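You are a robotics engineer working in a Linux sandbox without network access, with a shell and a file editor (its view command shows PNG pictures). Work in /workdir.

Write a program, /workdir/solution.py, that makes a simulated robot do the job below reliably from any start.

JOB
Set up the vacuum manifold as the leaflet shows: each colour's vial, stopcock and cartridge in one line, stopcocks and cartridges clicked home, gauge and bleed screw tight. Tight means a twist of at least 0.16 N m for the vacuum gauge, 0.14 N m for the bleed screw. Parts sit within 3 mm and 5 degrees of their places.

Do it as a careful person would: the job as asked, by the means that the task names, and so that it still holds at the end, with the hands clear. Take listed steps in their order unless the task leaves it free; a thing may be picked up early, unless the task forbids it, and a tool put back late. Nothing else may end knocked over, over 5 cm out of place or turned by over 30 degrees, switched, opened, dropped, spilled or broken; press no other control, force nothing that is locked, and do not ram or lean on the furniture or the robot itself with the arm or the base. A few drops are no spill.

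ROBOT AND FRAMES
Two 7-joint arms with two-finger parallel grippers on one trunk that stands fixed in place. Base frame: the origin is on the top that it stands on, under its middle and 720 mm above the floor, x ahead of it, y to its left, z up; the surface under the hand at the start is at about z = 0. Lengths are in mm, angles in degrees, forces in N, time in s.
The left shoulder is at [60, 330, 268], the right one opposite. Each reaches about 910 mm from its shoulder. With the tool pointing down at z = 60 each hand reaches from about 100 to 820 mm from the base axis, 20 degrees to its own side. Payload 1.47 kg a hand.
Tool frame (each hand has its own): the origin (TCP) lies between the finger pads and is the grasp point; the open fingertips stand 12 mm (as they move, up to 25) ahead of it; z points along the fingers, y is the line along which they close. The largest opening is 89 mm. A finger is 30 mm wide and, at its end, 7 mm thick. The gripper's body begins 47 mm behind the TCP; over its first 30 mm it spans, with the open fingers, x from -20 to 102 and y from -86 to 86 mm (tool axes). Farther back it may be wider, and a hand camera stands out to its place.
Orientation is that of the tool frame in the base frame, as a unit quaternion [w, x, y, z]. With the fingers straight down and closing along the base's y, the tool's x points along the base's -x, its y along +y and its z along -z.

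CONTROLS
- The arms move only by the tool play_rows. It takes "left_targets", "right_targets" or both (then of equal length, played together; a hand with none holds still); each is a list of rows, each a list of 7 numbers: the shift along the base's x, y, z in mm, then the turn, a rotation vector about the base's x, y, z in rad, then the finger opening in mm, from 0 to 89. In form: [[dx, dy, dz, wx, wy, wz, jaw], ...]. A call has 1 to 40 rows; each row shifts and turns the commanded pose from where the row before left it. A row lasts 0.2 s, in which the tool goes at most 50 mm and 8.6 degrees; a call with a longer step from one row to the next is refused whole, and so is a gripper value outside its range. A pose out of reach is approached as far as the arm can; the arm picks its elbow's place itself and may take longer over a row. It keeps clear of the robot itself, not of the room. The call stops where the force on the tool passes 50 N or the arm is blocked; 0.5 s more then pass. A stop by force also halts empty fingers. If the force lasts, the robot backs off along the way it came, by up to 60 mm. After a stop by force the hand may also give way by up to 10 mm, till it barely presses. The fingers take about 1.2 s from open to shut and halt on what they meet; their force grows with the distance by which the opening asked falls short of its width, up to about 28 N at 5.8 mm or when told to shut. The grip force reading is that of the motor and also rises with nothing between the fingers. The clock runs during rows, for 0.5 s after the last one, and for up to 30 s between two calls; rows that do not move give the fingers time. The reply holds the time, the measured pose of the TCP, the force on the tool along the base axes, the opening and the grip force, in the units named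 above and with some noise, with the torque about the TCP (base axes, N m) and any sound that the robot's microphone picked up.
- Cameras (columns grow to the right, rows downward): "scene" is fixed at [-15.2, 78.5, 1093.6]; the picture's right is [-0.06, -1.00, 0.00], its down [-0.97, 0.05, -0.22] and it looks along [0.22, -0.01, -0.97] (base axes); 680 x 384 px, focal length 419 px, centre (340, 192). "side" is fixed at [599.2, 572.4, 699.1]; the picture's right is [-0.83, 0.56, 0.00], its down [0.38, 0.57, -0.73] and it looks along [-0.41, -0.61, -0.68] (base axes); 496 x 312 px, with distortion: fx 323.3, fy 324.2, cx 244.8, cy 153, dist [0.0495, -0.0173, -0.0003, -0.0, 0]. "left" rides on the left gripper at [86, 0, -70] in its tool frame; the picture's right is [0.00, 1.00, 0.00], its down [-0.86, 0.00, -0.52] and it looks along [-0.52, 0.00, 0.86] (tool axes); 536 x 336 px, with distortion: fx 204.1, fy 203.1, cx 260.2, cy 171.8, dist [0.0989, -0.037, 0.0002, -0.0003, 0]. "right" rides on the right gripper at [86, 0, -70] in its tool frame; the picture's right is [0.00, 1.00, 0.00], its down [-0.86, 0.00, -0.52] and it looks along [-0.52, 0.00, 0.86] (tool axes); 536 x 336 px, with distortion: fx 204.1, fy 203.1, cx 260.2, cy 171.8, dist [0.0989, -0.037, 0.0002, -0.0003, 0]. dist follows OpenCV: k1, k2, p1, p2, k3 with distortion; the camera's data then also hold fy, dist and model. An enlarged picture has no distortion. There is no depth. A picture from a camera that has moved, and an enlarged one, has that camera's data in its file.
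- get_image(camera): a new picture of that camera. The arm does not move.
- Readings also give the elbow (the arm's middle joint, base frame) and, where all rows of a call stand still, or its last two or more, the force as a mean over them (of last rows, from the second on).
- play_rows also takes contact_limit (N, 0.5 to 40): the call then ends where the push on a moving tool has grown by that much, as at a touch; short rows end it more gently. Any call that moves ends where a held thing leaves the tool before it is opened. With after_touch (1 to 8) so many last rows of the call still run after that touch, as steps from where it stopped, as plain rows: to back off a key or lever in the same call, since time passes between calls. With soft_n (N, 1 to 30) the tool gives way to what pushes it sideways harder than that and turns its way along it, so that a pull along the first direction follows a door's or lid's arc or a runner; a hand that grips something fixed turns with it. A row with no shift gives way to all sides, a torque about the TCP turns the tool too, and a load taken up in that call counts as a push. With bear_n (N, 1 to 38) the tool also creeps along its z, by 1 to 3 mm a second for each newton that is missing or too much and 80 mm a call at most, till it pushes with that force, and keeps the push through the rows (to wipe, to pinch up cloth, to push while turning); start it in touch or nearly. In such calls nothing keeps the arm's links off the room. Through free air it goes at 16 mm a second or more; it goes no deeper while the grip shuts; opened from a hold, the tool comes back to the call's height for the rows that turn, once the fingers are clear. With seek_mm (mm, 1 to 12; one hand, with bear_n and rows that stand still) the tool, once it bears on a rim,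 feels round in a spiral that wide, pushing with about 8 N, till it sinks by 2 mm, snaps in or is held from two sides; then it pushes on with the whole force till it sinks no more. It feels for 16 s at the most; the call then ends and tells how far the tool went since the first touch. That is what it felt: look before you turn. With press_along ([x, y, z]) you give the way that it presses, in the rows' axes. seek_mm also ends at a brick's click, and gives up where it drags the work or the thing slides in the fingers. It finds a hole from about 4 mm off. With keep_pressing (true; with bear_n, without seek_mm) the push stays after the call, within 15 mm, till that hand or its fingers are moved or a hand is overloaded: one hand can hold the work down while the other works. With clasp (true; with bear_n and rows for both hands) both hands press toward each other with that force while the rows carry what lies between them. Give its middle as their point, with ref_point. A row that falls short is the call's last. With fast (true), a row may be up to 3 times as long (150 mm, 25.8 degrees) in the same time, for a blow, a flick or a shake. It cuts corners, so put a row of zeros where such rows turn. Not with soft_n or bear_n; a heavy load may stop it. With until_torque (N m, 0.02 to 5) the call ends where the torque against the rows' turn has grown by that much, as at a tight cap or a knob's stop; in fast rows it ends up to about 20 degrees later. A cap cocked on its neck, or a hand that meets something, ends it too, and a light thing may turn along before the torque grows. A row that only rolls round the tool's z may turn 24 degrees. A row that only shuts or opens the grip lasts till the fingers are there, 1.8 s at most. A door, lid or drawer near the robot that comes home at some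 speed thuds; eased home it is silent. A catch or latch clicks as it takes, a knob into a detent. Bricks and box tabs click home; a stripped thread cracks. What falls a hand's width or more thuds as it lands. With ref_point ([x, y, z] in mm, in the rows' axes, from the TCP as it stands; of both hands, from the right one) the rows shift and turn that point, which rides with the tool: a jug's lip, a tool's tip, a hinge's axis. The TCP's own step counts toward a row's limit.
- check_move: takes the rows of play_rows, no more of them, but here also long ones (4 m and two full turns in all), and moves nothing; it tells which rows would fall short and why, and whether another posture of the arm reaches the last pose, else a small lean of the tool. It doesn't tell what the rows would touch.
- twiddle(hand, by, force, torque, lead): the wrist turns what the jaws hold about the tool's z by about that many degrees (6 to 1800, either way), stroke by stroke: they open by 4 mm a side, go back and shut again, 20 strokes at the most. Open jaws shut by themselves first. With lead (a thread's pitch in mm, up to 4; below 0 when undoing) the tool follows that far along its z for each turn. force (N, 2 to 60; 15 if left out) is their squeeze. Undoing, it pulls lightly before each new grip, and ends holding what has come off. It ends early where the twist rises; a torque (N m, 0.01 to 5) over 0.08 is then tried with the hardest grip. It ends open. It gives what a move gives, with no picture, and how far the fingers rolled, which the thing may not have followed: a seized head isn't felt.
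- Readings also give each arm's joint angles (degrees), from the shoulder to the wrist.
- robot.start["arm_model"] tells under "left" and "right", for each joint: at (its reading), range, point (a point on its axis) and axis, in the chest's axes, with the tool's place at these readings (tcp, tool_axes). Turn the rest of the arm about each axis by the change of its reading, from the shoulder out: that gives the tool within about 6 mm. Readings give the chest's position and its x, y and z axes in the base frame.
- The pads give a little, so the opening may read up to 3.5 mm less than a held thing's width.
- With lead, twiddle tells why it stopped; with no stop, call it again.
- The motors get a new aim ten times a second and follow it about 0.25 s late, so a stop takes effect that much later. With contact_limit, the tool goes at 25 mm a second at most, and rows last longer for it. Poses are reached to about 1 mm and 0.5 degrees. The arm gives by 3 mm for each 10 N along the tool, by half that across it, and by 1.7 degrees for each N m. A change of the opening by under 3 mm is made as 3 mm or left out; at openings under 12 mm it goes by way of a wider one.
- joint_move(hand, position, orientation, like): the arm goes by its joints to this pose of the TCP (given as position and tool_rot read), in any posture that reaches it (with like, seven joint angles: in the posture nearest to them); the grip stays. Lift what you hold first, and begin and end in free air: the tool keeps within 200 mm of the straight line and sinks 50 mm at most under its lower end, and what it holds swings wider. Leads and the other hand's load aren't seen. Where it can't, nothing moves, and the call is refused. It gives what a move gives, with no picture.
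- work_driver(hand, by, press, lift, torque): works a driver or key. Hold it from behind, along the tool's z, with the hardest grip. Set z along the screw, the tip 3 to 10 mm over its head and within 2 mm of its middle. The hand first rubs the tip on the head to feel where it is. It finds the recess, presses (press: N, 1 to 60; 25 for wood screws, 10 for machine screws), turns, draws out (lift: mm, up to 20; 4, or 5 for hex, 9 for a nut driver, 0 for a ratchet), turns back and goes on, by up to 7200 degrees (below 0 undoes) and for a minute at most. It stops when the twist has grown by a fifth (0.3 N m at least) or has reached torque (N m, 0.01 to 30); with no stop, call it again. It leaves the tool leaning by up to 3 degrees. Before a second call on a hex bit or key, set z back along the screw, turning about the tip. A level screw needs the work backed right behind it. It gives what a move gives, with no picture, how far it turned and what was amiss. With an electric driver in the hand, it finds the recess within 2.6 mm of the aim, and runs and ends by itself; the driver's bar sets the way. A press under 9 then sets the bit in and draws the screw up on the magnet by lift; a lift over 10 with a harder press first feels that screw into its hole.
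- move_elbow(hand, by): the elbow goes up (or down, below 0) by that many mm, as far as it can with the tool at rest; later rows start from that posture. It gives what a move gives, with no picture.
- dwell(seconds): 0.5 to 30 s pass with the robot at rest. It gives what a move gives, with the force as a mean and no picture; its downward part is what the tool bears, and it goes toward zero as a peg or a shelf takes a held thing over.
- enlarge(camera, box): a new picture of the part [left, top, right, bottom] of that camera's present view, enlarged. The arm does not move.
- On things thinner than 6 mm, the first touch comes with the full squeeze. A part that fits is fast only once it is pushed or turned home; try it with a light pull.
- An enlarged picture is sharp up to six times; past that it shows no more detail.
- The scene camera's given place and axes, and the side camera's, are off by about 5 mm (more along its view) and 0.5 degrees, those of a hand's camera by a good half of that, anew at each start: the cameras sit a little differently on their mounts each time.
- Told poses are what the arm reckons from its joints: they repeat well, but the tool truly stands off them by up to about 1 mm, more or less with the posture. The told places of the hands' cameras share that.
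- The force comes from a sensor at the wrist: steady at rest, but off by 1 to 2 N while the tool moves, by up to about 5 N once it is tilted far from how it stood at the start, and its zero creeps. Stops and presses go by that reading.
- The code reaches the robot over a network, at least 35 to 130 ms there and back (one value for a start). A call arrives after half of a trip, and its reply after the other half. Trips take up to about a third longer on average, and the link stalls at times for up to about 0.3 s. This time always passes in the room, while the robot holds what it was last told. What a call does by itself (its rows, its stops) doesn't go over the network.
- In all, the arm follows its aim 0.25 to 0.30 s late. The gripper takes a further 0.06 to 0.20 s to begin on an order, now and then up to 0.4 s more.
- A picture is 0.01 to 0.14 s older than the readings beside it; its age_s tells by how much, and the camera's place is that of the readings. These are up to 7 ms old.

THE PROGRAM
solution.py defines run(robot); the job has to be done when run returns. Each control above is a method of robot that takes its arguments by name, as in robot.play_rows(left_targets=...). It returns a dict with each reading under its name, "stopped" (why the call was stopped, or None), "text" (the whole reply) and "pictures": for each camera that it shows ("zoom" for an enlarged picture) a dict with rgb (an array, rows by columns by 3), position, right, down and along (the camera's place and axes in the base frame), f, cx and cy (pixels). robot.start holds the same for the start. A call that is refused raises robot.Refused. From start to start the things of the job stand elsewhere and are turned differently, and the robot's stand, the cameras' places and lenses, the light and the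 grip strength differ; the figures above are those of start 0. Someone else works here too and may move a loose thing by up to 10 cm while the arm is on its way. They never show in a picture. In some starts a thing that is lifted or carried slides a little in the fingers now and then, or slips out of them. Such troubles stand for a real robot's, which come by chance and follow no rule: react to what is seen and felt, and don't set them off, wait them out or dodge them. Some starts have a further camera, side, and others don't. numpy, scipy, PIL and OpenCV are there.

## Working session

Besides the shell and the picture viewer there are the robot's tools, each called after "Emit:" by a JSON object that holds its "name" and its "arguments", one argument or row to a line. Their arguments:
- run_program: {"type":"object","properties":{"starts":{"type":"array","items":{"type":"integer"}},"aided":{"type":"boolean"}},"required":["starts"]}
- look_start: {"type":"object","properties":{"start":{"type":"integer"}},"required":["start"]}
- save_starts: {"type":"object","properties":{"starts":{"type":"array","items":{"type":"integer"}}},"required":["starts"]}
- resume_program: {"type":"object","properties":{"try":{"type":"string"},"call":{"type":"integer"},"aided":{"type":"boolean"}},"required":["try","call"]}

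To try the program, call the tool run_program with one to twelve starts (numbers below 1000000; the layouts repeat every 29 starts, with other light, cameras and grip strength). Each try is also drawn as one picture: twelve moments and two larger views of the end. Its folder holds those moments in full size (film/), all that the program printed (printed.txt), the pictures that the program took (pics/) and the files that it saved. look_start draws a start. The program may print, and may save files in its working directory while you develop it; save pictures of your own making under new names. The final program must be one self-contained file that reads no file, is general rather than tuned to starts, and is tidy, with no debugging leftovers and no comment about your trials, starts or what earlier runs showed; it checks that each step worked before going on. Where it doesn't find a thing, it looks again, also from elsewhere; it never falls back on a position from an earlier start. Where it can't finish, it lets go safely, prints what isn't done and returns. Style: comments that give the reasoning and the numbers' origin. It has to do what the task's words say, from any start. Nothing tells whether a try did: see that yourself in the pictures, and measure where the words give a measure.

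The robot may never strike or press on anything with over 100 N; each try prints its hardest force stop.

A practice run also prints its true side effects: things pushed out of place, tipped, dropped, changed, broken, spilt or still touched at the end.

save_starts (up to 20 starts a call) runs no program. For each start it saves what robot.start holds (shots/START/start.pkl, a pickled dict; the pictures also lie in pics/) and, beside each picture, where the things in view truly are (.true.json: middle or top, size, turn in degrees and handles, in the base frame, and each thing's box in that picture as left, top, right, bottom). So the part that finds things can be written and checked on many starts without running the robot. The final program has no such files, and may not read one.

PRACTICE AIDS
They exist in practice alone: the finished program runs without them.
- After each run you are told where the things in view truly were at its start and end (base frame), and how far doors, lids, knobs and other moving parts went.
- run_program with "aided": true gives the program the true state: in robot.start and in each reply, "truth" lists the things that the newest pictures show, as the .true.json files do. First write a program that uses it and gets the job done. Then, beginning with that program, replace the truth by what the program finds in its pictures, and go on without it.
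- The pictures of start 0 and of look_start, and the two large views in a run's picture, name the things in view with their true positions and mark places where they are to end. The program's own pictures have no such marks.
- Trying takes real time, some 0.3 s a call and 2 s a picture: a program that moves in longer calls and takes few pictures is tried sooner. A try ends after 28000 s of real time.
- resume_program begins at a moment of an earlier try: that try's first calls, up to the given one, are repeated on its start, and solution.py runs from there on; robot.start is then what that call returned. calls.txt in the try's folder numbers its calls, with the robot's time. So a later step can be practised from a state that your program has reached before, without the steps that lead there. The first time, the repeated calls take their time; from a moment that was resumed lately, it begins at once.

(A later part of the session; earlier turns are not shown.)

```bash
cd /workdir && cat dev/src/06_plan.py
```

```text
# ---------------------------------------------------------------------------------------------
# Choosing grips and poses
# ---------------------------------------------------------------------------------------------

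TORQUES = {"gauge": 0.22, "bleed": 0.20}    # N m: those asked for, and 0.06 for the sensor's error
ROOMY = 7                                   # how far each open finger stands off the part
LIFT = 28                                   # takes a part out of the deepest hole, the vials' 20 mm
PITCHES = (0, 6, -6, 12, -12, 20, -20, 30, -30, 42, -42, 55, -55)   # at 55 the hand nears the bench


def hold(part, axes, tips):
    """What the fingers get with these axes and their tips' middle here, both in the part's frame.

    Gives the grip, the width, how long the line of contact is, and how far the pads' nearest and
    farthest edges lie from the part's top; None if they miss or would meet something wider first.
    Pads that close askew to the axis only have to cover the part's middle.
    """
    skin, askew = (part.skin - tips) @ axes, abs(axes[2, 1]) > 0.05
    heights = np.arange(0, part.length + 0.1, 0.5)
    line = (part.stem + heights[:, None] * Z - tips) @ axes
    inside = np.min([16 - np.abs(line[:, 0]), -line[:, 2], 32 + line[:, 2]], 0)     # of the pad's edges
    for start, end, width in [(part.spot - 1, part.spot + 1, 80)] if askew else part.grips:
        under = (np.abs(skin[:, :2]) < (15.5, width / 2 + 12)).all(1) & (skin[:, 2] < 0.5)
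        stretch = (start <= heights) & (heights <= end)
        met = heights[stretch & (inside > 2)]
        if len(met) > 4 and under.any() and np.ptp(skin[under, 1]) < width + 1.5:
            low, high = skin[under, 1].min(), skin[under, 1].max()
            tool = frame(tips + axes @ (0, (low + high) / 2, -finger_reach(high - low)), axes)
            cover = min(2 * inside[stretch].min(), 16 - np.abs(line[stretch, 0]).max())
            return SimpleNamespace(
                grip=inverse(tool), width=high - low, contact=cover if askew else np.ptp(met),
                depth=part.length - heights[inside > 2][0] + 2, bare=part.length - part.skin[under, 2].max())
    return None


def top_hold(part, roll, depth):
    return hold(part, pointing_down(roll), part.stem + (part.length - depth) * Z)


class Planner:
    """Works out how to pick a part up, pass it over, set it in or lay it aside."""

    def __init__(self, scout):
        self.scout, self.room, self.arms = scout, scout.room, scout.arms
        self.failures = []      # part, arm and tool pose of each attempt that went wrong
        self.known = {}         # slow answers, which hold till something is moved

    def once(self, key, work):
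            self.known[key] = work()

    def postures(self, arm, way):
        """The postures down a way that leads out; ways within about 12 mm share them."""
        key = tuple(np.round(np.r_[way[0][:3, :2].ravel() * 20, way[0][:3, 3] / 12, way[-1][2, 3] / 12]))
        return self.once((arm, key), lambda: arm.postures(way[::-1]))

    def clearance(self, tool, points, part):
        return self.room.distance(place(tool, points), (part,), 20).min()

    def way_out(self, tool, points, part, step):
        """Poses from the tool's out to free air, by this step and then up; and their clearance."""
        way = [tool, shifted(tool, step)]
        gaps = [self.clearance(shifted(tool, step * k), points, part)
                for k in np.linspace(0, 1, int(norm(step) / 14) + 2)]
        for rise in range(18, 150, 18):
            if gaps[-1] > 14 or min(gaps) < 0 or (rise > 75 and gaps[-1] > 8):
                break
            way.append(shifted(way[1], rise * Z))
            gaps.append(self.clearance(way[-1], points, part))
        return way[:2] + way[-1:], min(gaps)

    def distrust(self, part, arm, tool):
        """A cost for trying again what has gone wrong before."""
        return sum(1.5 for p, a, t in self.failures if p is part and a is arm
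                   and norm(t[:3, 3] - tool[:3, 3]) < 40 and angle(t[:3, :3].T, tool[:3, :3].T).max() < 20)

    @staticmethod
    def slant_limit(part):
        """A screw is turned about the tool's axis. Other parts may be held somewhat aslant."""
        return 5 if part.kind in TORQUES else 31

    def seating(self, arm, part, grip, width):
        """How the arm sets the part in with this grip, or None."""
        # A stopcock's lever has to face the hand's camera, or it could not be aimed.
        if angle(grip[:3, 2], -Z) > self.slant_limit(part) or (part.kind == "stopcock" and grip[0, 0] < 0.6):
            return None
        rise = max(part.seat + part.mouth, 92) - part.seat + 20       # over its hole and the tank's rim
        # Round parts get their turn from the hand: count it from the line along which that closes.
        start = np.degrees(np.arctan2(grip[1, 0], grip[1, 1])) if len(part.spins) > 1 else 0

        def option(spin, margin):
            yield 0.2 * (ROOMY - margin)
            tool = self.scout.seat(part, spin) @ inverse(grip)
            # Best with the fingers closing along the tank or across it, as they then have most room.
            yield abs((self.scout.tank.pose[:3, :3].T @ tool[:3, 1])[:2].prod()) + self.distrust(part, arm, tool)
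            way, gap = self.way_out(tool, hand_shape(width + 2 * margin)[1], part, rise * Z)
            if gap < 1.2:
                return None
            yield 0.4 * (6 - gap)
            q = self.postures(arm, way)
            if q is None:
                return None
            yield arm.strain(q[-1]) - 0.3
            return SimpleNamespace(spin=spin, way=way, posture=q[0], margin=max(margin, 1.8))

        # Beside the gauge the fingers have just the room to come off the part.
        return cheapest(option(start + spin, margin) for spin in part.spins for margin in (ROOMY, 0))

    def meeting(self, giver, part, grip, width):
        """Where and how the other hand takes the part over by its top, or None."""
        taker, (giver_shape, giver_points) = giver.other, hand_shape(width + 2 * ROOMY)

        def option(roll, depth):
            yield 0.15 * (part.head - depth)
            held = self.once((part, roll, depth), lambda: top_hold(part, roll, depth))
            relative, (shape, points) = grip @ inverse(held.grip), hand_shape(held.width + 2 * ROOMY)
            # The cameras see the part best, and are least in the way, from opposite sides.
            yield 0.4 * (1 - relative[2, 0])
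            if min(giver_shape.distance(place(relative, points)).min(),
                   shape.distance(place(inverse(relative), giver_points)).min()) < 1.8:
                return None
            seating = self.once((taker, part, depth), lambda: self.seating(taker, part, held.grip, held.width))
            if seating is None:
                return None
            yield 0.5 * (seating.cost - 0.5)
            return list(self.venues(giver, part, grip, giver_points, held, relative))

        rolls = [180] if part.kind == "stopcock" else range(0, 360, 30)
        return cheapest((option(roll, depth) for roll in rolls for depth in range(part.head, 5, -2)), 25000)

    def venues(self, giver, part, grip, points, held, relative):
        """Options for the two hands to meet: in a V, each from its own side, low over the bench."""
        taker, taking = giver.other, hand_shape(held.width + 2 * ROOMY)[1]
        # The V in the giver's frame: z is its middle, and x leads from the giver to the taker.
        vee = frame(place(grip, part.shape.middle), axes_along(-Z - relative[:3, 2] + 1e-3 * X, Z - relative[:3, 2]))

        def by_spot(spot):
            # What slips out should fall on the bench, and not far.
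            over_tank = self.scout.tank.distance(np.array([*spot[:2], 50])) < 50
            yield abs(spot[0] - 330) / 200 + abs(spot[1]) / 400 + (spot[2] - 170) / 200 + 0.6 * over_tank
            return [by_turns(spot, *turns) for turns in itertools.product((0, 30, -30), (0, 30, -30), (0, 20, -20))
                    if np.count_nonzero(turns) < 3]

        def by_turns(spot, lean, yaw, tip):
            yield (abs(lean) + abs(yaw) + 1.5 * abs(tip)) / 60
            tool = frame(spot, turn(Z, yaw - 90 * giver.side) @ turn(X, lean) @ turn(Y, tip)) @ inverse(vee)
            goal = tool @ relative
            before, after = goal @ frame(-110 * Z), tool @ frame(-80 * Z)
            for pose, hand in ((tool, points), (goal, taking), (before, taking), (after, points)):
                if self.clearance(pose, hand[::3], part) < 20 or place(pose, hand)[:, 2].min() < 60:
                    return None
            yield self.distrust(part, giver, tool)
            ours = self.postures(giver, [after, tool])
            theirs = ours and taker.postures([before, goal], ours[0])
            if not theirs:
                return None
            yield 0.5 * (giver.strain(ours[0]) + taker.strain(theirs[1]) - 2)
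            return SimpleNamespace(held=held, postures=(ours[0], theirs[0]), tool=tool)

        return map(by_spot, itertools.product((330, 400, 260), range(-200, 201, 100), (170, 240, 320)))

    def picking(self, part, aside=False):
        """The best way to pick the part up where it lies, with what has to follow; or None."""
        pose, axis = part.pose, part.pose[:3, 2]
        standing, floor = abs(axis[2]) > 0.95, max(place(pose, part.skin)[:, 2].min(), 0)
        plain = top_hold(part, 180, part.head)
        setters = [] if aside else [arm for arm in self.arms if part.kind == "lid"
                                    or self.seating(arm, part, plain.grip, plain.width)]

        def by_direction(key, closing):
            if abs(closing[2]) > 0.44:      # beyond 26 degrees the lower finger can't get round the part
                return None
            ahead = turn(closing, key[1]) @ unit(closing * closing[2] - Z)
            yield (angle(ahead, -Z) / 28) ** 2 + 3 * abs(closing[2])
            axes, slant = np.stack([np.cross(closing, ahead), closing, ahead], 1), angle(ahead, -axis)
            along = abs(closing @ axis)
            # A part that is held askew may twist in the fingers, the more so the less square it is.
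            uses = [("lay aside", 8 + 4 * along * np.sqrt(1.001 - along ** 2), self.arms)]
            if along < 0.05 and slant < self.slant_limit(part):
                uses.append(("set in", slant / 20, setters))
            if along < 0.05 and slant > 60:
                uses.append(("pass", 1.5, [arm.other for arm in setters]))
            return [by_use(key, axes, margin, *use) for use in uses if use[2] for margin in (ROOMY, 3.5)]

        def by_use(key, axes, margin, use, cost, arms):
            yield cost + 0.2 * (ROOMY - margin)
            # The pads' middle is tried along the axis or, where they close askew, across the part.
            if abs(axes[:, 1] @ axis) < 0.05:
                width, span = part.grips[-1][2], part.length / 2 + 14
                anchors = place(pose, part.stem + (part.length / 2 + np.arange(-1, 1, 0.05)[:, None] * span) * Z)
            else:
                width = part.length
                anchors = place(pose, part.spot * Z) + np.arange(-14, 15, 2)[:, None] * unit(np.cross(axes[:, 1], Z))
            # The pads reach up to 10 mm past the axis, and stay 1.2 mm over what the part rests on.
            sag = 15 * abs(axes[2, 0]) + (width / 2 + margin + 7) * abs(axes[2, 1])
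            past = np.minimum((anchors[:, 2:] - floor - 1.2 - sag) / -axes[2, 2], 10)
            return [by_place((*key, k), axes, margin, use, arms, tips)
                    for k, tips in enumerate(anchors + past * axes[:, 2])]

        def by_place(key, axes, margin, use, arms, tips):
            held = hold(part, pose[:3, :3].T @ axes, place(inverse(pose), tips))
            if held is None or (use == "pass" and held.bare < 8):
                return None
            yield 0.15 * (10 - held.contact)
            if use == "set in" or standing and axis[2] > 0:
                yield 0.1 * abs(held.depth - part.head)
            else:       # near its middle, and with room over its top for the other hand
                yield 0.02 * abs(part.length - held.bare - held.depth)
                yield 0.3 * (part.head + 2.5 - held.bare) * (use == "pass")
            tool, opening = pose @ inverse(held.grip), min(held.width + 2 * margin, 88)
            hand, points = hand_shape(opening)
            if self.clearance(tool, points, part) < 0.8 or hand.distance(place(held.grip, part.skin[::3])).min() < 1:
                return None
            way, gap = self.way_out(tool, points, part, -65 * axes[:, 2])
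            gap = min(gap, self.clearance(shifted(tool, LIFT * Z), points, part))
            if gap < 0.8:
                return None
            yield 0.4 * (6 - gap) + 1.0 * (gap < 2)
            sight = np.linspace(part.middle, place(way[1], CAMERA_PLACE), 20)[2:]
            yield 0.6 * (self.room.distance(sight, (part,)).min() < 3)
            plan = dict(use=use, grip=held.grip, width=held.width, opening=opening, way=way)
            return [by_arm(key, SimpleNamespace(arm=arm, **plan)) for arm in arms]

        def by_arm(key, plan):
            arm = plan.arm
            yield self.distrust(part, arm, plan.way[0]) + (arm.side * pose[1, 3] < 0) * min(abs(pose[1, 3]) / 500, 0.2)
            q = self.postures(arm, plan.way)
            if q is None:
                return None
            plan.posture = q[0]
            yield arm.strain(q[-1]) - 0.5
            if plan.use != "lay aside":
                work = self.seating if plan.use == "set in" else self.meeting
                alike = key[1:] if standing and len(part.spins) > 1 else key     # round parts have no heading
                sequel = self.once((arm, part, plan.use, alike), lambda: work(arm, part, plan.grip, plan.width))
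                if sequel is None:
                    return None
                yield 0.5 * (sequel.cost - 2)
            return plan

        if standing:
            rolls = {"lid": (90, 270), "stopcock": range(0, 360, 90)}.get(part.kind, range(0, 360, 15))
            closings = [turn(axis, roll) @ pose[:3, 0] for roll in rolls]
        else:
            # Across the axis. Where a wall leaves no room for that: end to end or, if stubby, any way.
            across = unit(np.cross(axis, Z))
            closings = [turn(axis, roll) @ across for roll in range(0, 360, 9)] + [axis, -axis]
            closings += [turn(Z, yaw) @ across for yaw in range(0, 360, 15) if yaw % 90 and part.length < 40]
        return cheapest(by_direction((k, pitch), closing) for k, closing in enumerate(closings) for pitch in PITCHES)

    def staging(self, arm):
        """Where the arm can lay its load down: on a clear patch that both hands reach. Or None."""
        part, points = arm.load, hand_shape(min(arm.gap + 2 * ROOMY, 89))[1]
        skin = place(arm.grip, part.skin[::3])
        # Lean the tool so that the part comes as near to a rest as it can.
        lean = min(range(-55, 56), key=lambda k: abs(k) / 20 + min(
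            abs(angle(pointing_down(0, k) @ arm.grip[:3, 2], Z) - angle(axes[:, 2], Z))
            for axes, height in part.rests if height >= 0))

        def by_spot(spot):
            yield norm(spot - (320, 0, 0)) / 250 + (110 - self.room.distance(spot[None], (part,), 110)[0]) / 25
            return [by_yaw(spot, yaw) for yaw in range(0, 360, 45)]

        def by_yaw(spot, yaw):
            axes = pointing_down(yaw, lean)
            lowest = min((skin @ axes[2]).min(), (points @ axes[2]).min() - 1)
            tool = frame((spot - axes @ skin.mean(0)) * (1, 1, 0) - lowest * Z, axes)
            way, gap = self.way_out(tool, np.r_[points, skin], part, 60 * Z)
            if gap < 6:
                return None
            yield 0.1 * (20 - gap) + self.distrust(part, arm, tool)
            q = self.postures(arm, way)
            if q is None:
                return None
            yield arm.strain(q[-1]) - 0.5 + 0.1 * np.abs(q[0] - arm.joints).max()
            return SimpleNamespace(way=way, posture=q[0])

        spots = np.array(list(itertools.product(range(160, 521, 30), range(-300, 301, 30), [8])), float)
        return cheapest(map(by_spot, spots))
```

```bash
cd /workdir && cat dev/src/05_scout.py
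```

```text
# ---------------------------------------------------------------------------------------------
# Finding things
# ---------------------------------------------------------------------------------------------

BENCH = ((-60, 700), (-760, 820))       # the part of the bench that the arms can reach, x and y
SURE = 0.5                              # a fit to the wrong patch seldom meets half its edges
IN_RING = 0.37                          # an empty ring meets under a third of a vial's


def turned_copies(pose, axis, angles, about=(0, 0, 0)):
    """The pose turned by each angle round an axis in the base frame, through a point of its own."""
    pivot = place(pose, about)
    return [frame(pivot) @ frame(axes=turn(axis, a)) @ frame(-pivot) @ pose for a in angles]


class Scout:
    """Keeps the room's things up to date from the hand cameras."""

    def __init__(self, room, arms):
        self.room, self.arms = room, arms
        self.tank = Thing("tank", TANK)
        self.holders = [Thing("fittings holder", FITTINGS_HOLDER), Thing("vial holder", VIAL_HOLDER)]
        self.leaflets = [Thing("leaflet", LEAFLET) for _ in range(2)]
        self.wall = Thing("wall", Shape(Solid((0, 300), (-1500, 1500), (0, 1500))))
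        self.lid = Part("lid")
        self.parts = ([Part(kind, c) for kind in ("vial", "stopcock", "cartridge") for c in COLOURS]
                      + [Part("gauge"), Part("bleed")])
        self.home = set()       # the parts that have been set in
        room.things += [self.wall, self.tank, self.lid, *self.holders, *self.leaflets, *self.parts]

    def loose(self):
        return [p for p in self.parts if p not in self.home and all(p is not a.load for a in self.arms)]

    def seat(self, part, spin):
        """The part's pose when it is home."""
        return self.tank.pose @ frame(part.line + part.seat * Z, turn(Z, spin))

    def screens(self):
        """What is known well enough to count on its hiding what lies behind it."""
        return [t for t in dict.fromkeys((self.tank, self.lid, *self.holders, *self.home)) if t.pose is not None]

    # -- in pictures

    def find_line(self, thing, views):
        """The tank or the lid, from any two of its coloured places at the right distance."""
        floors = [0] if thing is self.tank else [LID_HEIGHT] if thing in self.home else [0, LID_HEIGHT + 3]
        found = []
        for view, floor in itertools.product(views, floors):
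            heights = dict.fromkeys(COLOURS, RING_HEIGHT if thing is self.tank else floor + PORT_HEIGHT - 4)
            for part in self.home if thing is self.tank or floor else ():       # these stand on its places
                if part.colour:
                    heights[part.colour] = max(heights[part.colour], part.seat + part.spot)
            spots = [(LINE[c], view.at_height(ray, heights[c]) * (1, 1, 0)) for c in COLOURS for ray in view.patches(c)]
            poses = []
            for (a, p), (b, q) in itertools.combinations(spots, 2):
                if a[0] < b[0] and abs(norm(q - p) / (b[0] - a[0]) - 1) < 0.15:
                    axes = axes_along(Z, q - p)
                    poses.append(frame(((p + q) - axes @ (a + b)) / 2 + floor * Z, axes))
            found += [fit([view], thing.shape, pose, LEVEL, screens=self.home) for pose in poses[:40]]
        score, pose = max(found, key=lambda f: f[0], default=(0, None))
        note('find_line', thing.name, score, pose)  # DEV
        return pose if score > 0.4 else None

    def find_furniture(self, views):
        """The leaflets by their bright lower edges, the fittings holder by its outline."""
        holder, feet, plates = self.holders[0], [], []
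        foot = Solid((-1, 1), (-210, 210), (0, 0))
        for view in views:
            for pose in view.outlines(foot, "white", ((380, 800), (-1150, 750)), 4, range(-12, 13, 2), 6,
                                      lambda normal: normal[0] < 0):
                face = pose @ frame(axes=turn(Z, -90) @ turn(X, LEAFLET_SLOPE))
                along = [shifted(face, face[:3, 0] * k) for k in range(-120, 121, 15)]
                feet.append(fit([view], LEAFLET, along, LEVEL, reaches=(10, 8, 5, 3))[1])
            for pose in view.outlines(holder.shape.solids[0], "dark", BENCH, 4, range(0, 180, 5), 4):
                plates += turned_copies(pose, Z, (0, 90, 180, 270))
        feet = [fit(views, LEAFLET, pose, LEVEL, reaches=(8, 5, 3)) for pose in feet]
        for leaflet in self.leaflets:
            score, pose = max(feet, key=lambda f: f[0], default=(0, None))
            if score > 0.08:
                leaflet.pose = pose
                feet = [f for f in feet if abs(f[1][1, 3] - pose[1, 3]) > 400]
            note('leaflet', score, pose)  # DEV
        # The leaflets are tents, 193 mm deep, that stand against the wall.
        self.wall.pose = frame(X * (min([t.pose[0, 3] for t in self.leaflets if t.pose is not None] + [510]) + 180))
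        if plates:
            score, pose = fit(views, holder.shape, plates, LEVEL, reaches=(8, 8, 5, 3, 2))
            holder.pose = pose if score > 0.25 else holder.pose
            note('holder', score, pose)  # DEV

    def floors(self, view, ray):
        """The heights that a part seen along this ray may rest on; none if the ray ends out of
        reach, on a leaflet, on the wall or on the robot."""
        way = np.linspace(view.eye, view.at_height(ray, 12), 100)
        if min(norm((way[-1] - arm.shoulder)[:2]) for arm in self.arms) > 760:
            return []
        for thing in self.leaflets + self.room.things[:5]:
            if thing.pose is not None and thing.distance(way).min() < -4:
                return []
        tops = [(self.holders[0], 16), (self.holders[1], 25), (self.tank, RING_HEIGHT), (self.lid, 14)]
        heights = [(t, t.pose[2, 3] + top) for t, top in tops if t.pose is not None]
        return [0] + [h for t, h in heights if t.distance(view.at_height(ray, h - 2)) < 0]

    def resting(self, part, spot_at, floors):
        """For each way to rest, the poses to try; spot_at gives the spot's place for its height."""
        for (axes, height), floor in itertools.product(part.rests, floors):
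            if floor + height >= 0:
                spot = floor + height + axes[2, 2] * part.spot
                if abs(axes[2, 2]) < 0.9 or part.kind == "stopcock":
                    yield [frame(spot_at(spot) - part.spot * a[:, 2], a)
                           for a in (turn(Z, yaw) @ axes for yaw in range(0, 360, 30))]
                else:       # seen from above, a patch's middle tells its height only roughly
                    yield [frame([*spot_at(spot + k)[:2], floor + height], axes) for k in (-9, -3, 3, 9)]

    def rays(self, part, view):
        """Rays to whatever might be this part."""
        if part.colour:
            return view.patches(part.colour)
        corners = [view.at_height(view.ray(c), 0)[:2] for c in itertools.product(*zip((0, 0), view.size))]
        area = np.clip(np.array([np.min(corners, 0), np.max(corners, 0)]).T, *np.array(BENCH).T[..., None])
        if np.diff(area).min() < 50:
            return []
        top = part.shape.solids[-1]
        rounds = view.outlines(top, "any", area, 1.25, count=int(np.prod(np.diff(area)) / 5e4) + 4)
        rays = [unit(place(pose, top.middle) - view.eye) for pose in rounds]
        if part.kind == "gauge":    # on its side it shows its brass stem, 20 mm from the drum's middle
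            rays += [unit(view.at_height(ray, 20) + turn(Z, yaw) @ X * 20 - view.eye)
                     for ray in view.patches("yellow") for yaw in range(0, 360, 30)
                     if feature(view.sample(view.pixel(view.at_height(ray, 20) + turn(Z, yaw) @ X * 17)[None, None]),
                                "dark") > feature(np.median(view.rgb[::8, ::8], (0, 1)), "dark") + 3]
        return rays

    def sightings(self, part, views):
        """Where the part may rest, best first: a merit, the pose, and the line of sight to it."""
        found = []
        for k, view in enumerate(views):
            for ray in self.rays(part, view):
                for poses in self.resting(part, lambda height: view.at_height(ray, height), self.floors(view, ray)):
                    score, pose = fit([view], part.shape, poses, LEVEL, reaches=(6, 5, 3, 1.5))
                    found.append((score, pose, k))
        rated = []
        for score, pose, k in found:
            # Only the right way to rest puts the part in the same place in another view too.
            spot = place(pose, part.spot * Z)
            support = max([s for s, other, j in found if j != k and norm(place(other, part.spot * Z) - spot) < 7] + [0])
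            rated.append((score + 0.5 * support, pose,
                          spot + np.arange(-60, 200, 3.0)[:, None] * unit(views[k].eye - spot)))
        best = []
        for sighting in sorted(rated, key=lambda r: -r[0]):
            if len(best) < 8 and all(norm(place(sighting[1] - b[1], part.shape.middle)) > 20 for b in best):
                best.append(sighting)
        return best

    def find_leads(self, parts, views):
        """Give each part the likeliest resting poses that the views suggest, best first.

        A patch in a picture is one thing only, so parts that look alike are sought together, and
        the part with the clearest lead claims its patch first.
        """
        rivals = {p: self.sightings(p, views) for p in self.loose() if p.colour in [q.colour for q in parts]}
        taken = self.accounted_for(*rivals)
        while rivals:
            ranked = {part: sorted([(merit - 0.5 * any(self.explains(t, part, way) for t in taken), pose)
                                    for merit, pose, way in seen] + [(0, None)] * 2, key=lambda r: -r[0])
                      for part, seen in rivals.items()}
            part = max(ranked, key=lambda p: 2 * ranked[p][0][0] - ranked[p][1][0])
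            part.leads = [pose for merit, pose in ranked[part][:3] if merit > 0.3]
            taken += [Thing(part.name, part.shape, pose) for pose in part.leads[:1]]
            note('leads', part.name, [(round(float(m), 2), place(p, part.shape.middle).round().tolist()) for m, p in ranked[part][:3] if p is not None])  # DEV
            del rivals[part]

    def accounted_for(self, *sought):
        """The things whose places are known, and which might be taken for those that are sought."""
        things = (self.tank, self.lid, *self.parts, *(arm.base for arm in self.arms))
        return [t for t in things if t.pose is not None and t not in sought]

    @staticmethod
    def explains(thing, part, way):
        """Whether this line of sight meets the thing where it might be mistaken for the part."""
        if norm(way - thing.middle).min() > thing.shape.radius + 5:
            return False
        local = place(inverse(thing.pose), way)
        return any(s.distance(local).min() < 3 for s in thing.shape.solids
                   if not part.colour or s.look == part.colour)

    def spots(self, part, views):
        """Where the part's spot may be: where both views' rays meet, or where either sees it rest."""
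        if not part.colour:
            return [place(s[1], part.spot * Z) for view in views for s in self.sightings(part, [view])[:2]]
        (a, b), found = views, []
        for u, v in itertools.product(a.patches(part.colour), b.patches(part.colour)):
            (s, t), *_ = np.linalg.lstsq(np.c_[u, -v], b.eye - a.eye, rcond=None)
            spot = (a.eye + s * u + b.eye + t * v) / 2
            if norm(a.eye + s * u - spot) < 4 and -5 < spot[2] < 200:
                found.append(spot)
        return found

    def fit_at(self, part, spot, views):
        """The score and the pose of the part with its spot about here, however it lies."""
        slants = [turn(Z, yaw) @ turn(X, slope) for slope in range(0, 181, 30)
                  for yaw in range(0, 360, 30 if slope % 180 else 360)]
        rolls = range(0, 360, 60 if part.kind == "stopcock" else 360)
        poses = [frame(spot - axes[:, 2] * part.spot, axes @ turn(Z, roll)) for axes in slants for roll in rolls]
        screens = self.screens()
        score, pose = fit(views, part.shape, poses, screens=screens)
        if place(pose, part.skin)[:, 2].min() < -4:     # nothing lies in the bench
            score = 0
        else:
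            spot = place(pose, part.spot * Z)
        # A plain rest, where it agrees, is the more exact: the bench's height is known.
        floors = self.floors(views[0], unit(spot - views[0].eye)) or [0]
        poses = sum(self.resting(part, lambda height: np.r_[spot[:2], height], floors), [])
        rest_score, rest = fit(views, part.shape, poses, LEVEL, screens=screens)
        note('  fit_at', part.name, score, pose, rest_score, rest)  # DEV
        agrees = angle(rest[:3, 2], pose[:3, 2]) < 12 and norm(place(rest, part.spot * Z) - spot) < 3.5
        if agrees or rest_score > score - 0.06:
            return max(score, rest_score), rest
        if part.kind == "stopcock":
            # A lever that is out of sight would suit any picture, but it can't be in the bench.
            rolled = [p for p in turned_copies(pose, pose[:3, 2], range(0, 360, 15))
                      if place(p, (11, 0, 16))[2] > 1]
            pose = fit(views, part.shape, rolled or [pose], screens=screens, reaches=(2, 2, 1.2))[1]
        return score, pose

    def fit_in_ring(self, vial, views):
        """The score and the pose of a vial in its ring, about which it can lean by 10 degrees."""
        seat = self.seat(vial, 0)
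        poses = [seat] + [turned_copies(seat, turn(Z, yaw) @ X, [7], vial.shape.middle)[0] for yaw in range(0, 360, 60)]
        score, pose = fit(views, vial.shape, poses, (0.7, 0.7, 0.5, 8, 8, 1), screens=self.screens(), reaches=(3, 3, 2, 1.2))
        note('in_ring', vial.name, score, pose, error(vial, pose))  # DEV
        return score, pose

    def locate(self, part, views):
        """The part's pose from two views; None unless it suits them better than any look-alike."""
        rivals = [p for p in self.loose() if p is not part and p.colour == part.colour]
        known = self.accounted_for(part, *rivals)
        found = []
        for spot in self.spots(part, views):
            score, pose = self.fit_at(part, spot, views)
            ways = [spot + np.arange(-15, 15, 3.0)[:, None] * unit(v.eye - spot) for v in views]
            twice = any(all(self.explains(t, part, way) for way in ways) for t in known)
            found.append((score - 0.2 * twice, score, pose, spot))
        found.sort(key=lambda f: -f[0])
        sure = SURE + 0.1 * (part.kind == "bleed")      # any edge at all may pass for one of bare steel
        for merit, score, pose, spot in found:
            others = [self.fit_at(rival, spot, views)[0] for rival in rivals] if merit > sure else []
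            note('locate', part.name, merit, pose, 'rivals', np.array(others), error(part, pose))  # DEV
            if merit > sure and score > max(others, default=0):
< truncated lines 249-277 >
...otal / spreads ** 2
            for k, view in enumerate(views):
                own = slice(15 + 3 * k, 18 + 3 * k)
                _, points, across, offset, sure, step, _ = find_edges(
                    view, TANK, shifted(tank.pose, total[own])[None], reach)
                slope, c, axes = np.zeros((len(points), len(spreads))), 6 * cameras.index(view.camera), view.pose[:3, :3]
                slope[:, c:c + 6] = -np.c_[across @ axes, np.cross(points - view.eye, across) @ axes]
                slope[:, 12:15] = np.c_[across[:, :2], np.cross(points - tank.middle, across)[:, 2]]
                slope[:, own] = across
                weight = sure ** 2 / (1 + (offset / (2 * step)) ** 2) ** 2 / (2 * step) ** 2
                normal += slope.T @ (weight[:, None] * slope)
                pull += slope.T @ (weight * offset)
            move = np.linalg.solve(normal, pull)
            total += move
            for camera, m in zip(cameras, move[:12].reshape(2, 6)):
                camera.correction = camera.correction @ frame(m[:3], Rotation.from_rotvec(m[3:]).as_matrix())
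            tank.pose = frame(tank.pose[:3, 3] + (*move[12:14], 0), turn(Z, np.degrees(move[14])) @ tank.pose[:3, :3])
        note('calib', total[:3], np.degrees(total[3:6]), total[6:9], np.degrees(total[9:12]), tank.pose, total[15:])  # DEV

    # -- with the arms

    def go_and_see(self, arm, point, wish=lambda tool, sight: 0, through=(), reach=260, slant=25):
        """Bring the arm's camera to where it sees the point well; says whether it could.

        wish adds a cost for a tool pose and for the line from the point to the camera, which is
        best slant degrees off the upright. The point stays within 32 degrees of the tool's z, where
        the fingers never hide it.
        """
        options, now = [], arm.pose
        for yaw, lean, inward, aside in itertools.product(range(0, 360, 30), (0, 22, -18, -36), (6, 32), (-25, 0, 25)):
            axes = pointing_down(yaw, lean)
            sight = -axes @ unit([-np.tan(np.radians(inward)), np.tan(np.radians(aside)), 1])
            tool = frame(point + reach * sight - axes @ CAMERA_PLACE, axes)
            cost = wish(tool, sight) + abs(lean) / 50 + abs(angle(sight, Z) - slant) / 40
            if cost < np.inf and angle(sight, Z) < slant + 23:
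                effort = norm(tool[:3, 3] - now[:3, 3]) / 500 + angle(axes[:, 0], now[:3, 0]) / 150
                options.append((cost + effort, cost, tool, sight))
        usable, outline = [], arm.outline()
        for _, cost, tool, sight in sorted(options, key=lambda o: o[0]):
            way = point + np.arange(20, reach, 10.0)[:, None] * sight
            sight_gap, points = self.room.distance(way, through).min(), place(tool, outline)
            if sight_gap > 2 and points[:, 2].min() > 110 and self.room.distance(points, (arm.load,)).min() > 18:
                q = arm.posture(tool)
                if q is not None:
                    cost += max(22 - sight_gap, 0) / 6 + arm.strain(q) + 0.4 * np.abs(q - arm.joints).max()
                    usable.append((cost, q, way))
            if len(usable) == 24:
                break
        for _, q, way in sorted(usable, key=lambda u: u[0])[:4]:
            try:
                if arm.other.clearance_from(way) < 70 and not arm.other.load:
                    arm.other.park()
                arm.travel(q)
                return True
            except NoWay:
                continue
        return False

    def overview(self, arm, y, yaw):
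        """A wide view from over the leaflet's height; the camera looks across the bench's middle."""
        toward_camera = pointing_down(yaw)[:, 0]
        for draw in (0, 0.3, 0.6):      # nearer to the easy spot in front of the arm, if need be
            spot = (1 - draw) * (np.array([350, y, 435]) + 80 * toward_camera) + draw * (arm.shoulder + (340, 0, 160))
            q = arm.posture(frame(spot, pointing_down(yaw)))
            if q is not None:
                try:
                    if arm.other.clearance_from(spot[None]) < 250 and not arm.other.load:
                        arm.other.park()
                    arm.travel(q)
                    break
                except NoWay:
                    continue
        return arm.camera.panorama()

    def overviews(self, round_, arms=None):
        """Two wide views by each free hand. Each round takes them from other places."""
        middle = 0 if self.tank.pose is None else self.tank.pose[1, 3] - 55
        spread, yaws = ((240, (180, 0)), (400, (150, 30)), (120, (230, 310)))[round_ % 3]
        return [self.overview(arm, middle + arm.side * spread, yaw)
                for yaw in yaws for arm in arms or self.arms if not arm.load]

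    def survey(self):
        """Find everything and calibrate the cameras; says whether the tank was found."""
        views = []
        for round_ in range(3):
            views += self.overviews(round_)
            self.tank.pose = self.find_line(self.tank, views)
            if self.tank.pose is not None:
                break
        else:
            return False
        self.find_furniture(views)
        self.lid.pose = self.find_line(self.lid, views)
        close, rings = [], place(self.tank.pose, (0, -6, RING_HEIGHT))
        for arm in self.arms:
            # A camera's offset turns with the hand, so it shows between views of unlike heading.
            headings = [X, -X]
            for _ in range(4):
                def new_heading(tool, sight):
                    steep = abs(sight @ self.tank.pose[:3, 1]) < 0.35      # over the long walls
                    return 2 * (not steep) - min(angle(tool[:3, 0], h) for h in headings) / 15
                if self.go_and_see(arm, rings, new_heading, (self.tank,), 230):
                    close.append(arm.camera.look(rings, 190))
                    headings.append(arm.pose[:3, 0])
        self.calibrate(views + close)
        self.find_furniture(views)
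        self.lid.pose = self.find_line(self.lid, views)
        self.take_stock(views)
        return True

    def take_stock(self, views):
        """Put each loose part where the wide views suggest, and the vials' holder under them."""
        self.find_leads(self.loose(), views)
        for part in self.loose():
            part.pose = part.leads[0] if part.leads else None
        feet = [p.pose[:3, 3] for p in self.loose() if p.kind == "vial" and p.pose is not None and p.pose[2, 2] > 0.9]
        if len(feet) > 1:
            holder, axes = self.holders[1], axes_along(Z, np.linalg.svd(feet - np.mean(feet, 0))[2][0])
            poses = [frame(np.mean(feet, 0) * (1, 1, 0) + k * axes[:, 0], axes) for k in (0, -23, 23)]
            holder.pose = max((fit([v], holder.shape, poses, LEVEL) for v in views), key=lambda f: f[0])[1]
            note('vial holder', holder.pose, poses[0])  # DEV

    def close_views(self, arm, point, through, span=150):
        """Two views of a point, at least 28 degrees apart so that they tell its height."""
        views = []

        def apart(tool, sight):
            return np.inf if any(angle(sight, v.eye - point) < 28 for v in views) else 0

        for _ in range(2):
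            for eye in (arm, arm.other):
                if not eye.load and self.go_and_see(eye, point, apart, through):
                    views.append(eye.camera.look(point, span))
                    break
        return views

    def examine(self, part, arm):
        """Find the part exactly: where it was last, then round there, then on the whole bench."""
        for round_ in range(4):
            guesses = ([part.pose] if part.pose is not None else []) + part.leads
            visited = []
            while guesses and len(visited) < 4:
                part.pose, part.leads = guesses.pop(0), []
                point = part.middle
                if any(norm(point - v) < 25 for v in visited):
                    continue
                visited.append(point)
                views = self.close_views(arm, point, (part,), 260 if part is self.lid else 150)
                if len(views) < 2:
                    continue
                pose = self.find_line(part, views) if part is self.lid else self.locate(part, views)
                if pose is not None:
                    part.pose, part.leads = pose, []
                    self.check_neighbours(part, views)
                    return
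                # It may have been moved by a hand's width or have rolled, so look wider from here.
                guesses = part.leads + self.guesses(part, [views[-1].camera.panorama()]) + guesses
            part.pose = None
            if round_ < 3:
                part.leads = self.guesses(part, self.overviews(round_))
        raise Setback(f"the {part.name} can't be found")

    def guesses(self, part, views):
        if part is self.lid:
            return [pose for pose in [self.find_line(part, views)] if pose is not None]
        self.find_leads([part], views)
        return part.leads[:2]

    def check_neighbours(self, part, views):
        """The fingers pass within millimetres of what lies next to the part, so refit that too."""
        for thing in self.loose() + self.holders:
            if thing is part or thing.pose is None or thing.distance(part.middle) > part.shape.radius + 45:
                continue
            if thing in self.holders:
                self.track(thing, views, (3, 3, 0.05, 0.05, 0.05, 1), 0.25)
            elif all(v.shows(thing.middle) for v in views):
                pose = self.locate(thing, views)
                thing.pose = thing.pose if pose is None else pose


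    # -- the manifold, and what a hand holds

    def follow(self, arm, point):
        """Correct the manifold's pose from where the arm is; it is loose, and may have been moved."""
        top = self.lid if self.lid in self.home else self.tank
        before, start = top.pose, arm.pose
        # What has been clicked onto the lid hides its ports, but shows its place just as well.
        fitted = [s.moved(p.line + (p.seat - LID_HEIGHT) * Z) for p in self.home
                  if p.kind in ("stopcock", "cartridge") for s in p.shape.solids if s.round]
        whole = Thing(top.name, Shape(*top.shape.solids, *fitted), before)
        screens = [t for t in self.screens() if t is not top and (t not in self.home or t.kind not in ("stopcock", "cartridge"))]
        if self.track(whole, [arm.camera.look(point, 170)], least=0.35, screens=screens):
            top.pose = whole.pose
        else:
            for round_ in range(3):
                top.pose = self.find_line(top, self.overviews(round_, [arm.other]))
                if top.pose is not None:
                    break
            arm.other.park()
            if top.pose is None:
                top.pose = before
                raise Setback(f"the {top.name} can't be found")
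            if norm(place(top.pose @ inverse(before), point) - point) < 3:
                top.pose = before       # which was seen from nearer
        self.tank.pose = levelled(top.pose, 0)
        for part in self.home:
            part.pose = self.seat(part, part.spins[0])
        if norm(place(top.pose @ inverse(before), point) - point) > 8 or norm(arm.pose - start).max() > 3:
            raise Setback("the manifold has moved")

    def fit_grip(self, arm, views):
        """Correct the held part's pose in the hand; gives how far its ends were off, or None.

        Between flat pads it can only slide along them and swivel about the line of closing. One
        view tells little along its own line of sight, so that way it is then left as it is.
        """
        part, tool = arm.load, arm.pose
        pose = tool @ arm.grip
        axes = axes_along(views[0].eye - place(pose, part.shape.middle), tool[:3, 1])
        single = len(views) == 1 and part is not self.lid
        stray = np.array((1, 6, 0.2, 10, 1, 1) if single else (1.5, 6, 6, 10, 3, 3))
        poses = [shifted(p, k * axes[:, 1]) for k in (0, -5, 5)
                 for p in turned_copies(pose, tool[:3, 1], (0, -12, 12, -25, 25), part.stem + part.length * Z)]
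        screens = self.screens()
        score, found = fit(views, part.shape, pose, stray * (1, 1, 1, 0.3, 1, 1), axes, screens, (3, 2, 1.2))
        other_score, other = fit(views, part.shape, poses, stray, axes, screens)
        if other_score > score + 0.08:
            score, found = other_score, other
        if len(views) > 1:      # the two arms' errors differ, so the hand that is to act has the last word
            found = fit(views[:1], part.shape, found, (2, 2, 0.2, 1, 1, 1), axes, screens, (3, 2, 1.2))[1]
        if part.kind == "stopcock":
            found = self.fit_lever(part, found, views)
        if len(part.spins) > 1:     # a round part shows no turn about its axis
            found = frame(found[:3, 3], axes_along(found[:3, 2], pose[:3, 0]))
        ends = np.array([(0, 0, 0), (0, 0, part.length)])
        note('fit_grip', part.name, len(views), score, 'tip,top moved', place(inverse(tool) @ found, ends) - place(arm.grip, ends), 'grip', inverse(tool) @ found, error(part, found))  # DEV
        if score < 0.33:
            return None
        arm.grip = inverse(tool) @ found
        return norm(place(found, ends) - place(pose, ends)).max()

    def fit_lever(self, stopcock, pose, views):
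        """The pose put right in its turn about the stopcock's axis, which only the lever shows."""
        poses = turned_copies(pose, pose[:3, 2], sorted(range(-48, 49, 4), key=abs))
        for shape, play in ((LEVER, 0.05), (stopcock.shape, 0.5)):
            poses = fit(views, shape, poses, (play,) * 5 + (5,), pose[:3, :3], self.screens(), (1.2, 1.2))[1]
        return poses

    def look_at_load(self, eye, arm):
        return eye.camera.look(place(arm.pose @ arm.grip, arm.load.shape.middle), 2 * arm.load.shape.radius + 45)

    def check_grip(self, arm):
        """See how the part sits in the hand. If it has slid, the other camera gives the depth."""
        own = self.look_at_load(arm, arm)
        moved = self.fit_grip(arm, [own])
        if moved is None or (moved > 2 and arm.load is not self.lid):
            point = place(arm.pose @ arm.grip, 6 * Z)

            def from_behind(tool, sight):
                """Square to the own camera's sight, and between the fingers."""
                hidden = hand_shape(arm.gap)[0].distance(
                    place(inverse(arm.pose), point + np.arange(5, 200, 5)[:, None] * sight)).min() < 2
                return np.inf if hidden else 3 * (abs(sight @ unit(own.eye - point)) + abs(sight @ arm.pose[:3, 1]))

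            if self.go_and_see(arm.other, point, from_behind, reach=290, slant=50):
                moved = self.fit_grip(arm, [self.look_at_load(eye, arm) for eye in (arm, arm.other)])
                arm.other.park()
        if moved is None:
            raise Setback(f"the {arm.load.name} isn't seen in the hand")
```

```bash
cd /workdir && cat dev/src/09_dev.py dev/noway3.py dev/ed.py dev/lg.sh; cat dev/snap.py
```

```text
# DEV<
import pickle, time, traceback
LOGFILE = None
def note(*a):
    global LOGFILE
    if LOGFILE is None: LOGFILE = open('log.txt', 'w')
    def f(x):
        if isinstance(x, np.ndarray):
            if x.shape == (4, 4): return '[%s z%s x%s]' % (np.round(x[:3, 3], 1).tolist(), np.round(x[:3, 2], 3).tolist(), np.round(x[:3, 0], 2).tolist())
            return np.round(x, 2).tolist()
        return round(float(x), 2) if isinstance(x, (float, np.floating)) else x
    print(*[f(x) for x in a], file=LOGFILE, flush=True)
def trace(arm, control, arguments, reply):
    extra = [l for l in reply['text'].split('\n') if not l.startswith(('left_', 'right_', 'chest', 'time', 'truth', 'left joints', 'right joints'))]
    if control == 'check_move':
        if 'short' in reply['text']: note('   .', arm.name, control, extra)
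        return
    opts = {k: v for k, v in arguments.items() if not k.endswith('targets') and k not in ('hand', 'position', 'orientation', 'like', 'press_along')}
    if 'like' in arguments: opts['dq'] = round(float(np.abs(arm.read('joint angles') - arguments['like']).max()), 1)
    note('   .', '%.1f' % reply.get('time', 0), '#%d' % NCALL[0], arm.name[0], control[:5], opts or '', arm.read('position'), 'F', arm.read('ft_force'), 'gap', arm.gap, [e[:260] for e in extra] or '')
TRUTH = {}
NPIC = [0]
NCALL = [0]
def keep_truth(reply):
    reply['pictures']['zoom']['index'] = NPIC[0]
    NPIC[0] += 1
    TRUTH.clear(); TRUTH.update({t['name'].replace('collection ', ''): t for t in reply.get('truth') or []})
def error(thing, pose):
    t = TRUTH.get('manifold tank' if thing.name == 'tank' else thing.name)
    if t is None or pose is None: return 'pic #%d' % NCALL[0]
    return 'pic #%d err %s tilt %.0f/%s yaw %s' % (NCALL[0], np.round(place(pose, thing.shape.middle) - t['centre'], 1).tolist(), angle(pose[:3, 2], Z), t['tilt'], t['yaw'])
JOB = []
SNAPS = [0, None, 0]
def dev_pack(x):
    job = JOB[0]
    if isinstance(x, View): return ('@view', x.camera.arm.name, x.indices, x.world)
    if isinstance(x, Arm): return ('@arm', x.name)
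    if isinstance(x, Thing) and x in job.room.things: return ('@thing', job.room.things.index(x))
    if isinstance(x, (list, tuple, set)): return [dev_pack(y) for y in x]
    if isinstance(x, SimpleNamespace): return ('@ns', {k: dev_pack(v) for k, v in vars(x).items()})
    return None if callable(x) else x
def dev_arms():
    job = JOB[0]
    return dict(readings={k: v for k, v in job.arms[0].readings.items() if k.startswith(('left_', 'right_', 'time'))},
                arms=[(dev_pack(a.load), None if a.grip is None else a.grip.copy(), a.opening, a.camera.correction, a.camera.gains) for a in job.arms])
def dev_world():
    job = JOB[0]
    return dict(dev_arms(), poses=[t.pose for t in job.room.things], leads=[list(getattr(t, 'leads', [])) for t in job.room.things],
                home=dev_pack(job.scout.home), failures=dev_pack(job.planner.failures), truth=dict(TRUTH), call=NCALL[0])
def dev_wrap(cls, name, quiet=False):
    f = getattr(cls, name)
    def g(self, *a, **k):
        if not JOB or (SNAPS[2] and quiet): return f(self, *a, **k)
        if SNAPS[1] is None: SNAPS[1] = open('snaps.pkl', 'wb')
        n = SNAPS[0]; SNAPS[0] += 1
        pickle.dump(dict(cls=cls.__name__, name=name, self=dev_pack(self) if isinstance(self, Arm) else None, args=dev_pack(a), kw={q: dev_pack(v) for q, v in k.items()}, world=dev_world()), SNAPS[1]); SNAPS[1].flush()
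        t = time.process_time(); SNAPS[2] += quiet
        if not quiet: note('@%d' % n, name)
        try: return f(self, *a, **k)
        finally:
            SNAPS[2] -= quiet
            if quiet or time.process_time() - t > 3: note('@%d' % n, name, 'took %.1f' % (time.process_time() - t))
    setattr(cls, name, g)
class DevStop(Exception): pass
class DevRobot:
    def __init__(s, r): s.r = r; s.start = r.start; s.Refused = r.Refused
    def __getattr__(s, k):
        def f(**a):
            NCALL[0] += 1
            if NCALL[0] > DEV_CALLS: raise DevStop()
            return getattr(s.r, k)(**a)
        return f
def dev_install():
    for name in ('locate', 'track', 'fit_grip', 'find_line', 'find_leads', 'calibrate'): dev_wrap(Scout, name)
    for name in ('picking', 'seating', 'meeting', 'staging'): dev_wrap(Planner, name, True)
    init, recover, travel = View.__init__, Job.recover, Arm.travel
    def new_init(self, pictures, camera):
        init(self, pictures, camera); self.indices = [p['index'] for p in pictures]; self.world = dev_arms()
    View.__init__ = new_init
    count = [0]
    def new_recover(self):
        count[0] += 1
        if count[0] > DEV_SETBACKS: raise DevStop()
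        recover(self)
    Job.recover = new_recover
    def new_travel(self, goal):
        try: travel(self, goal)
        except NoWay as e:
            n = SNAPS[0]; SNAPS[0] += 1
            if SNAPS[1] is None: SNAPS[1] = open('snaps.pkl', 'wb')
            pickle.dump(dict(cls='Arm', name='travel', self=dev_pack(self), args=[goal], kw={}, world=dev_world()), SNAPS[1]); SNAPS[1].flush()
            note('@%d' % n, 'NOWAY', e); raise
    Arm.travel = new_travel
DEV_SETBACKS = 12
DEV_CALLS = 1300
def run(robot):
    dev_install()
    JOB.append(Job(DevRobot(robot)))
    try: JOB[0].work()
    except DevStop: print('dev stop')
    except Exception:
        note(traceback.format_exc()); print(traceback.format_exc()[-700:])
    note('CPU', time.process_time())
# DEV>
import sys,time
sys.path.insert(0,'/workdir/dev')
from snap import *
np.set_printoptions(precision=1,suppress=True,linewidth=200)
def parts(arm,q):
    self=arm; q=q[None]
    tool, balls = self.forward(q)
    room = self.room.distance(balls, (self.base, self.load), 100) - self.RADII
    column = self.base.distance(balls[:, 6:]) - self.RADII[6:]
    ends = tool[:, None, :3, 3] + self.ENDS @ tool[:, :3, :3].transpose(0, 2, 1)
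    lower, radii = np.concatenate([balls[:, 7:], ends], 1), np.r_[self.RADII[7:], self.END_RADII]
    own = S.norm(lower[:, :, None] - balls[:, None, :3]) - radii[:, None] - self.RADII[:3]
    t2, others = self.other.forward(self.other.joints)
    others, r2 = np.r_[others, S.place(t2, self.ENDS)], np.r_[self.RADII, self.END_RADII]
    oth=(S.norm(balls[:, :, None] - others) - self.RADII[:, None] - r2).min()-15
    pts=S.place(tool[0],arm.outline())
    near=min([(t.distance(pts).min(),t.name) for t in arm.room.things if t.pose is not None])
    return 'tcp %s z %s q %s | room %.0f col %.0f own %.0f floor %.0f othercol %.0f other %.0f | hand-room %.1f %s hand-other %.0f low %.0f'%(tool[0,:3,3],np.round(tool[0,:3,2],2),np.degrees(q[0]).round(),room.min(),column.min(),own.min(),(balls[...,2]-self.RADII).min()-20,(self.other.base.distance(lower)-radii).min()-70,oth,near[0],near[1],arm.other.clearance_from(pts[::3]),pts[:,2].min())
if __name__=='__main__':
  for spec in sys.argv[1:]:
    d,ks=spec.split(':'); R=Snaps(d)
    for k in ks.split(','):
        f,a,kw=R.load(int(k)); arm=f.__self__
        print('==',d,k,arm.name,'load',arm.load and arm.load.name,'other at',arm.other.pose[:3,3],'other load',arm.other.load and arm.other.load.name)
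        print(' start',parts(arm,arm.joints)); print(' goal ',parts(arm,a[0]))
        t=time.time(); r=arm.route(a[0],10); print(' route',None if r is None else len(r),'%.1fs'%(time.time()-t))
def sub(f,a,b,n=1):
    import glob
    p=glob.glob('/workdir/dev/src/'+f+'*')[0]; s=open(p).read()
    assert s.count(a)>=1,(f,a)
    assert n==0 or s.count(a)==n,(f,a,s.count(a))
    open(p,'w').write(s.replace(a,b))
#!/bin/bash
# lg.sh run pattern before after [nth]
f=/workdir/runs/$1/log.txt; n=$(grep -n -- "$2" $f | sed -n "${5:-1}p" | cut -d: -f1)
sed -n "$((n-$3)),$((n+$4))p" $f | sed 's/; the commanded pose is now the measured one//' | cut -c1-${W:-230}
"""R=Snaps('016_start0'); job,call,args=R.load(k) restores the world at snapshot @k with the CURRENT source."""
import sys,pickle,glob,json,numpy as np,cv2
sys.path.insert(0,'/workdir/dev')
from vt import S,draw,label,mont,geo
from types import SimpleNamespace
def fmt(x):
    if isinstance(x,np.ndarray):
        if x.shape==(4,4): return '[%s z%s x%s]'%(np.round(x[:3,3],1).tolist(),np.round(x[:3,2],3).tolist(),np.round(x[:3,0],2).tolist())
        return np.round(x,2).tolist()
    return round(float(x),2) if isinstance(x,(float,np.floating)) else x
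def loud(): S.note=lambda *a: print(*[fmt(x) for x in a])
def quiet(): S.note=lambda *a: None
loud()
class Snaps:
    def __init__(s,d):
        s.dir=glob.glob(f'/workdir/runs/{d}')[0]; s.start=int(s.dir.split('start')[-1]); s.snaps=[]
        with open(s.dir+'/snaps.pkl','rb') as f:
            while True:
                try: s.snaps.append(pickle.load(f))
                except Exception: break
        s.files=sorted(glob.glob(s.dir+'/pics/*_zoom.png'),key=lambda f:int(f.split('/')[-1].split('_')[0]))
        class R:
            start=pickle.load(open(f'/workdir/shots/{s.start%29}/start.pkl','rb'))
            class Refused(Exception): pass
        s.job=S.Job(R)
    def arms(s,w):
        s.job.arms[0].readings.update(w['readings'])
        for a,(load,grip,opening,corr,gains) in zip(s.job.arms,w['arms']):
            a.load,a.grip,a.opening=s.unpack(load),None if grip is None else grip.copy(),opening
            a.camera.correction=corr
            if gains is not None: a.camera.gains=gains
    def unpack(s,x):
        if isinstance(x,tuple) and x and isinstance(x[0],str):
            if x[0]=='@arm': return s.job.arms[x[1]=='right']
            if x[0]=='@thing': return s.job.room.things[x[1]]
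            if x[0]=='@ns': return SimpleNamespace(**{k:s.unpack(v) for k,v in x[1].items()})
            if x[0]=='@view':
                s.arms(x[3]); v=S.View([geo.load(s.files[i]) for i in x[2]],s.job.arms[x[1]=='right'].camera); v.files=[s.files[i] for i in x[2]]; return v
        if isinstance(x,list): return [s.unpack(y) for y in x]
        return x
    def load(s,k):
        sn=s.snaps[k]; w=sn['world']; job=s.job
        args=s.unpack(sn['args']); kw={q:s.unpack(v) for q,v in sn['kw'].items()}
        s.arms(w)
        for t,p,l in zip(job.room.things,w['poses'],w['leads']):
            t.pose=p
            if hasattr(t,'leads'): t.leads=list(l)
        job.scout.home.clear(); job.scout.home.update(s.unpack(w['home']))
        job.planner.failures[:]=[tuple(f) for f in s.unpack(w['failures'])]; job.planner.known.clear()
        S.TRUTH.clear(); S.TRUTH.update(w['truth']); S.NCALL[0]=w['call']
        owner={'Scout':job.scout,'Planner':job.planner,'Arm':s.unpack(sn['self']),'Job':job}[sn['cls']]
        s.truth=w['truth']; s.name=sn['name']; s.args=args; s.kw=kw
        return getattr(owner,sn['name']),args,kw
    def redo(s,k):
        f,a,kw=s.load(k); return f(*a,**kw)
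    def find(s,name): return [k for k,x in enumerate(s.snaps) if x['name']==name]
    def show(s,k,size=300):
        """pictures of a snapshot's fit, after redoing it"""
        f,a,kw=s.load(k); r=f(*a,**kw); sc=s.job.scout
        if s.name=='fit_grip': thing=a[0].load; pose=a[0].pose@a[0].grip
        else: thing=a[0]; pose=r if isinstance(r,np.ndarray) else thing.pose
        if pose is None: return [label(cv2.resize(np.clip(v.rgb,0,255).astype(np.uint8)[...,::-1],(size,size)),f'{k} none') for v in a[1]]
        return [label(draw(v,thing.shape,pose,size,screens=sc.screens(),span=max(2.6*thing.shape.radius,60) if thing.shape.radius<100 else 250),f'{s.start}@{k} {s.name} {thing.name}') for v in a[1][:4]]
def sheet(ims,cols=5,out='/workdir/view/a.png'):
    while len(ims)%cols: ims.append(np.zeros_like(ims[0]))
    cv2.imwrite(out,np.vstack([np.hstack(ims[i:i+cols]) for i in range(0,len(ims),cols)]))
if __name__=='__main__':
    ims=[]
    for spec in sys.argv[1:]:
        d,ks=spec.split(':'); R=Snaps(d)
        for k in ks.split(','): ims+=R.show(int(k))
    sheet(ims,min(len(ims),4))
```

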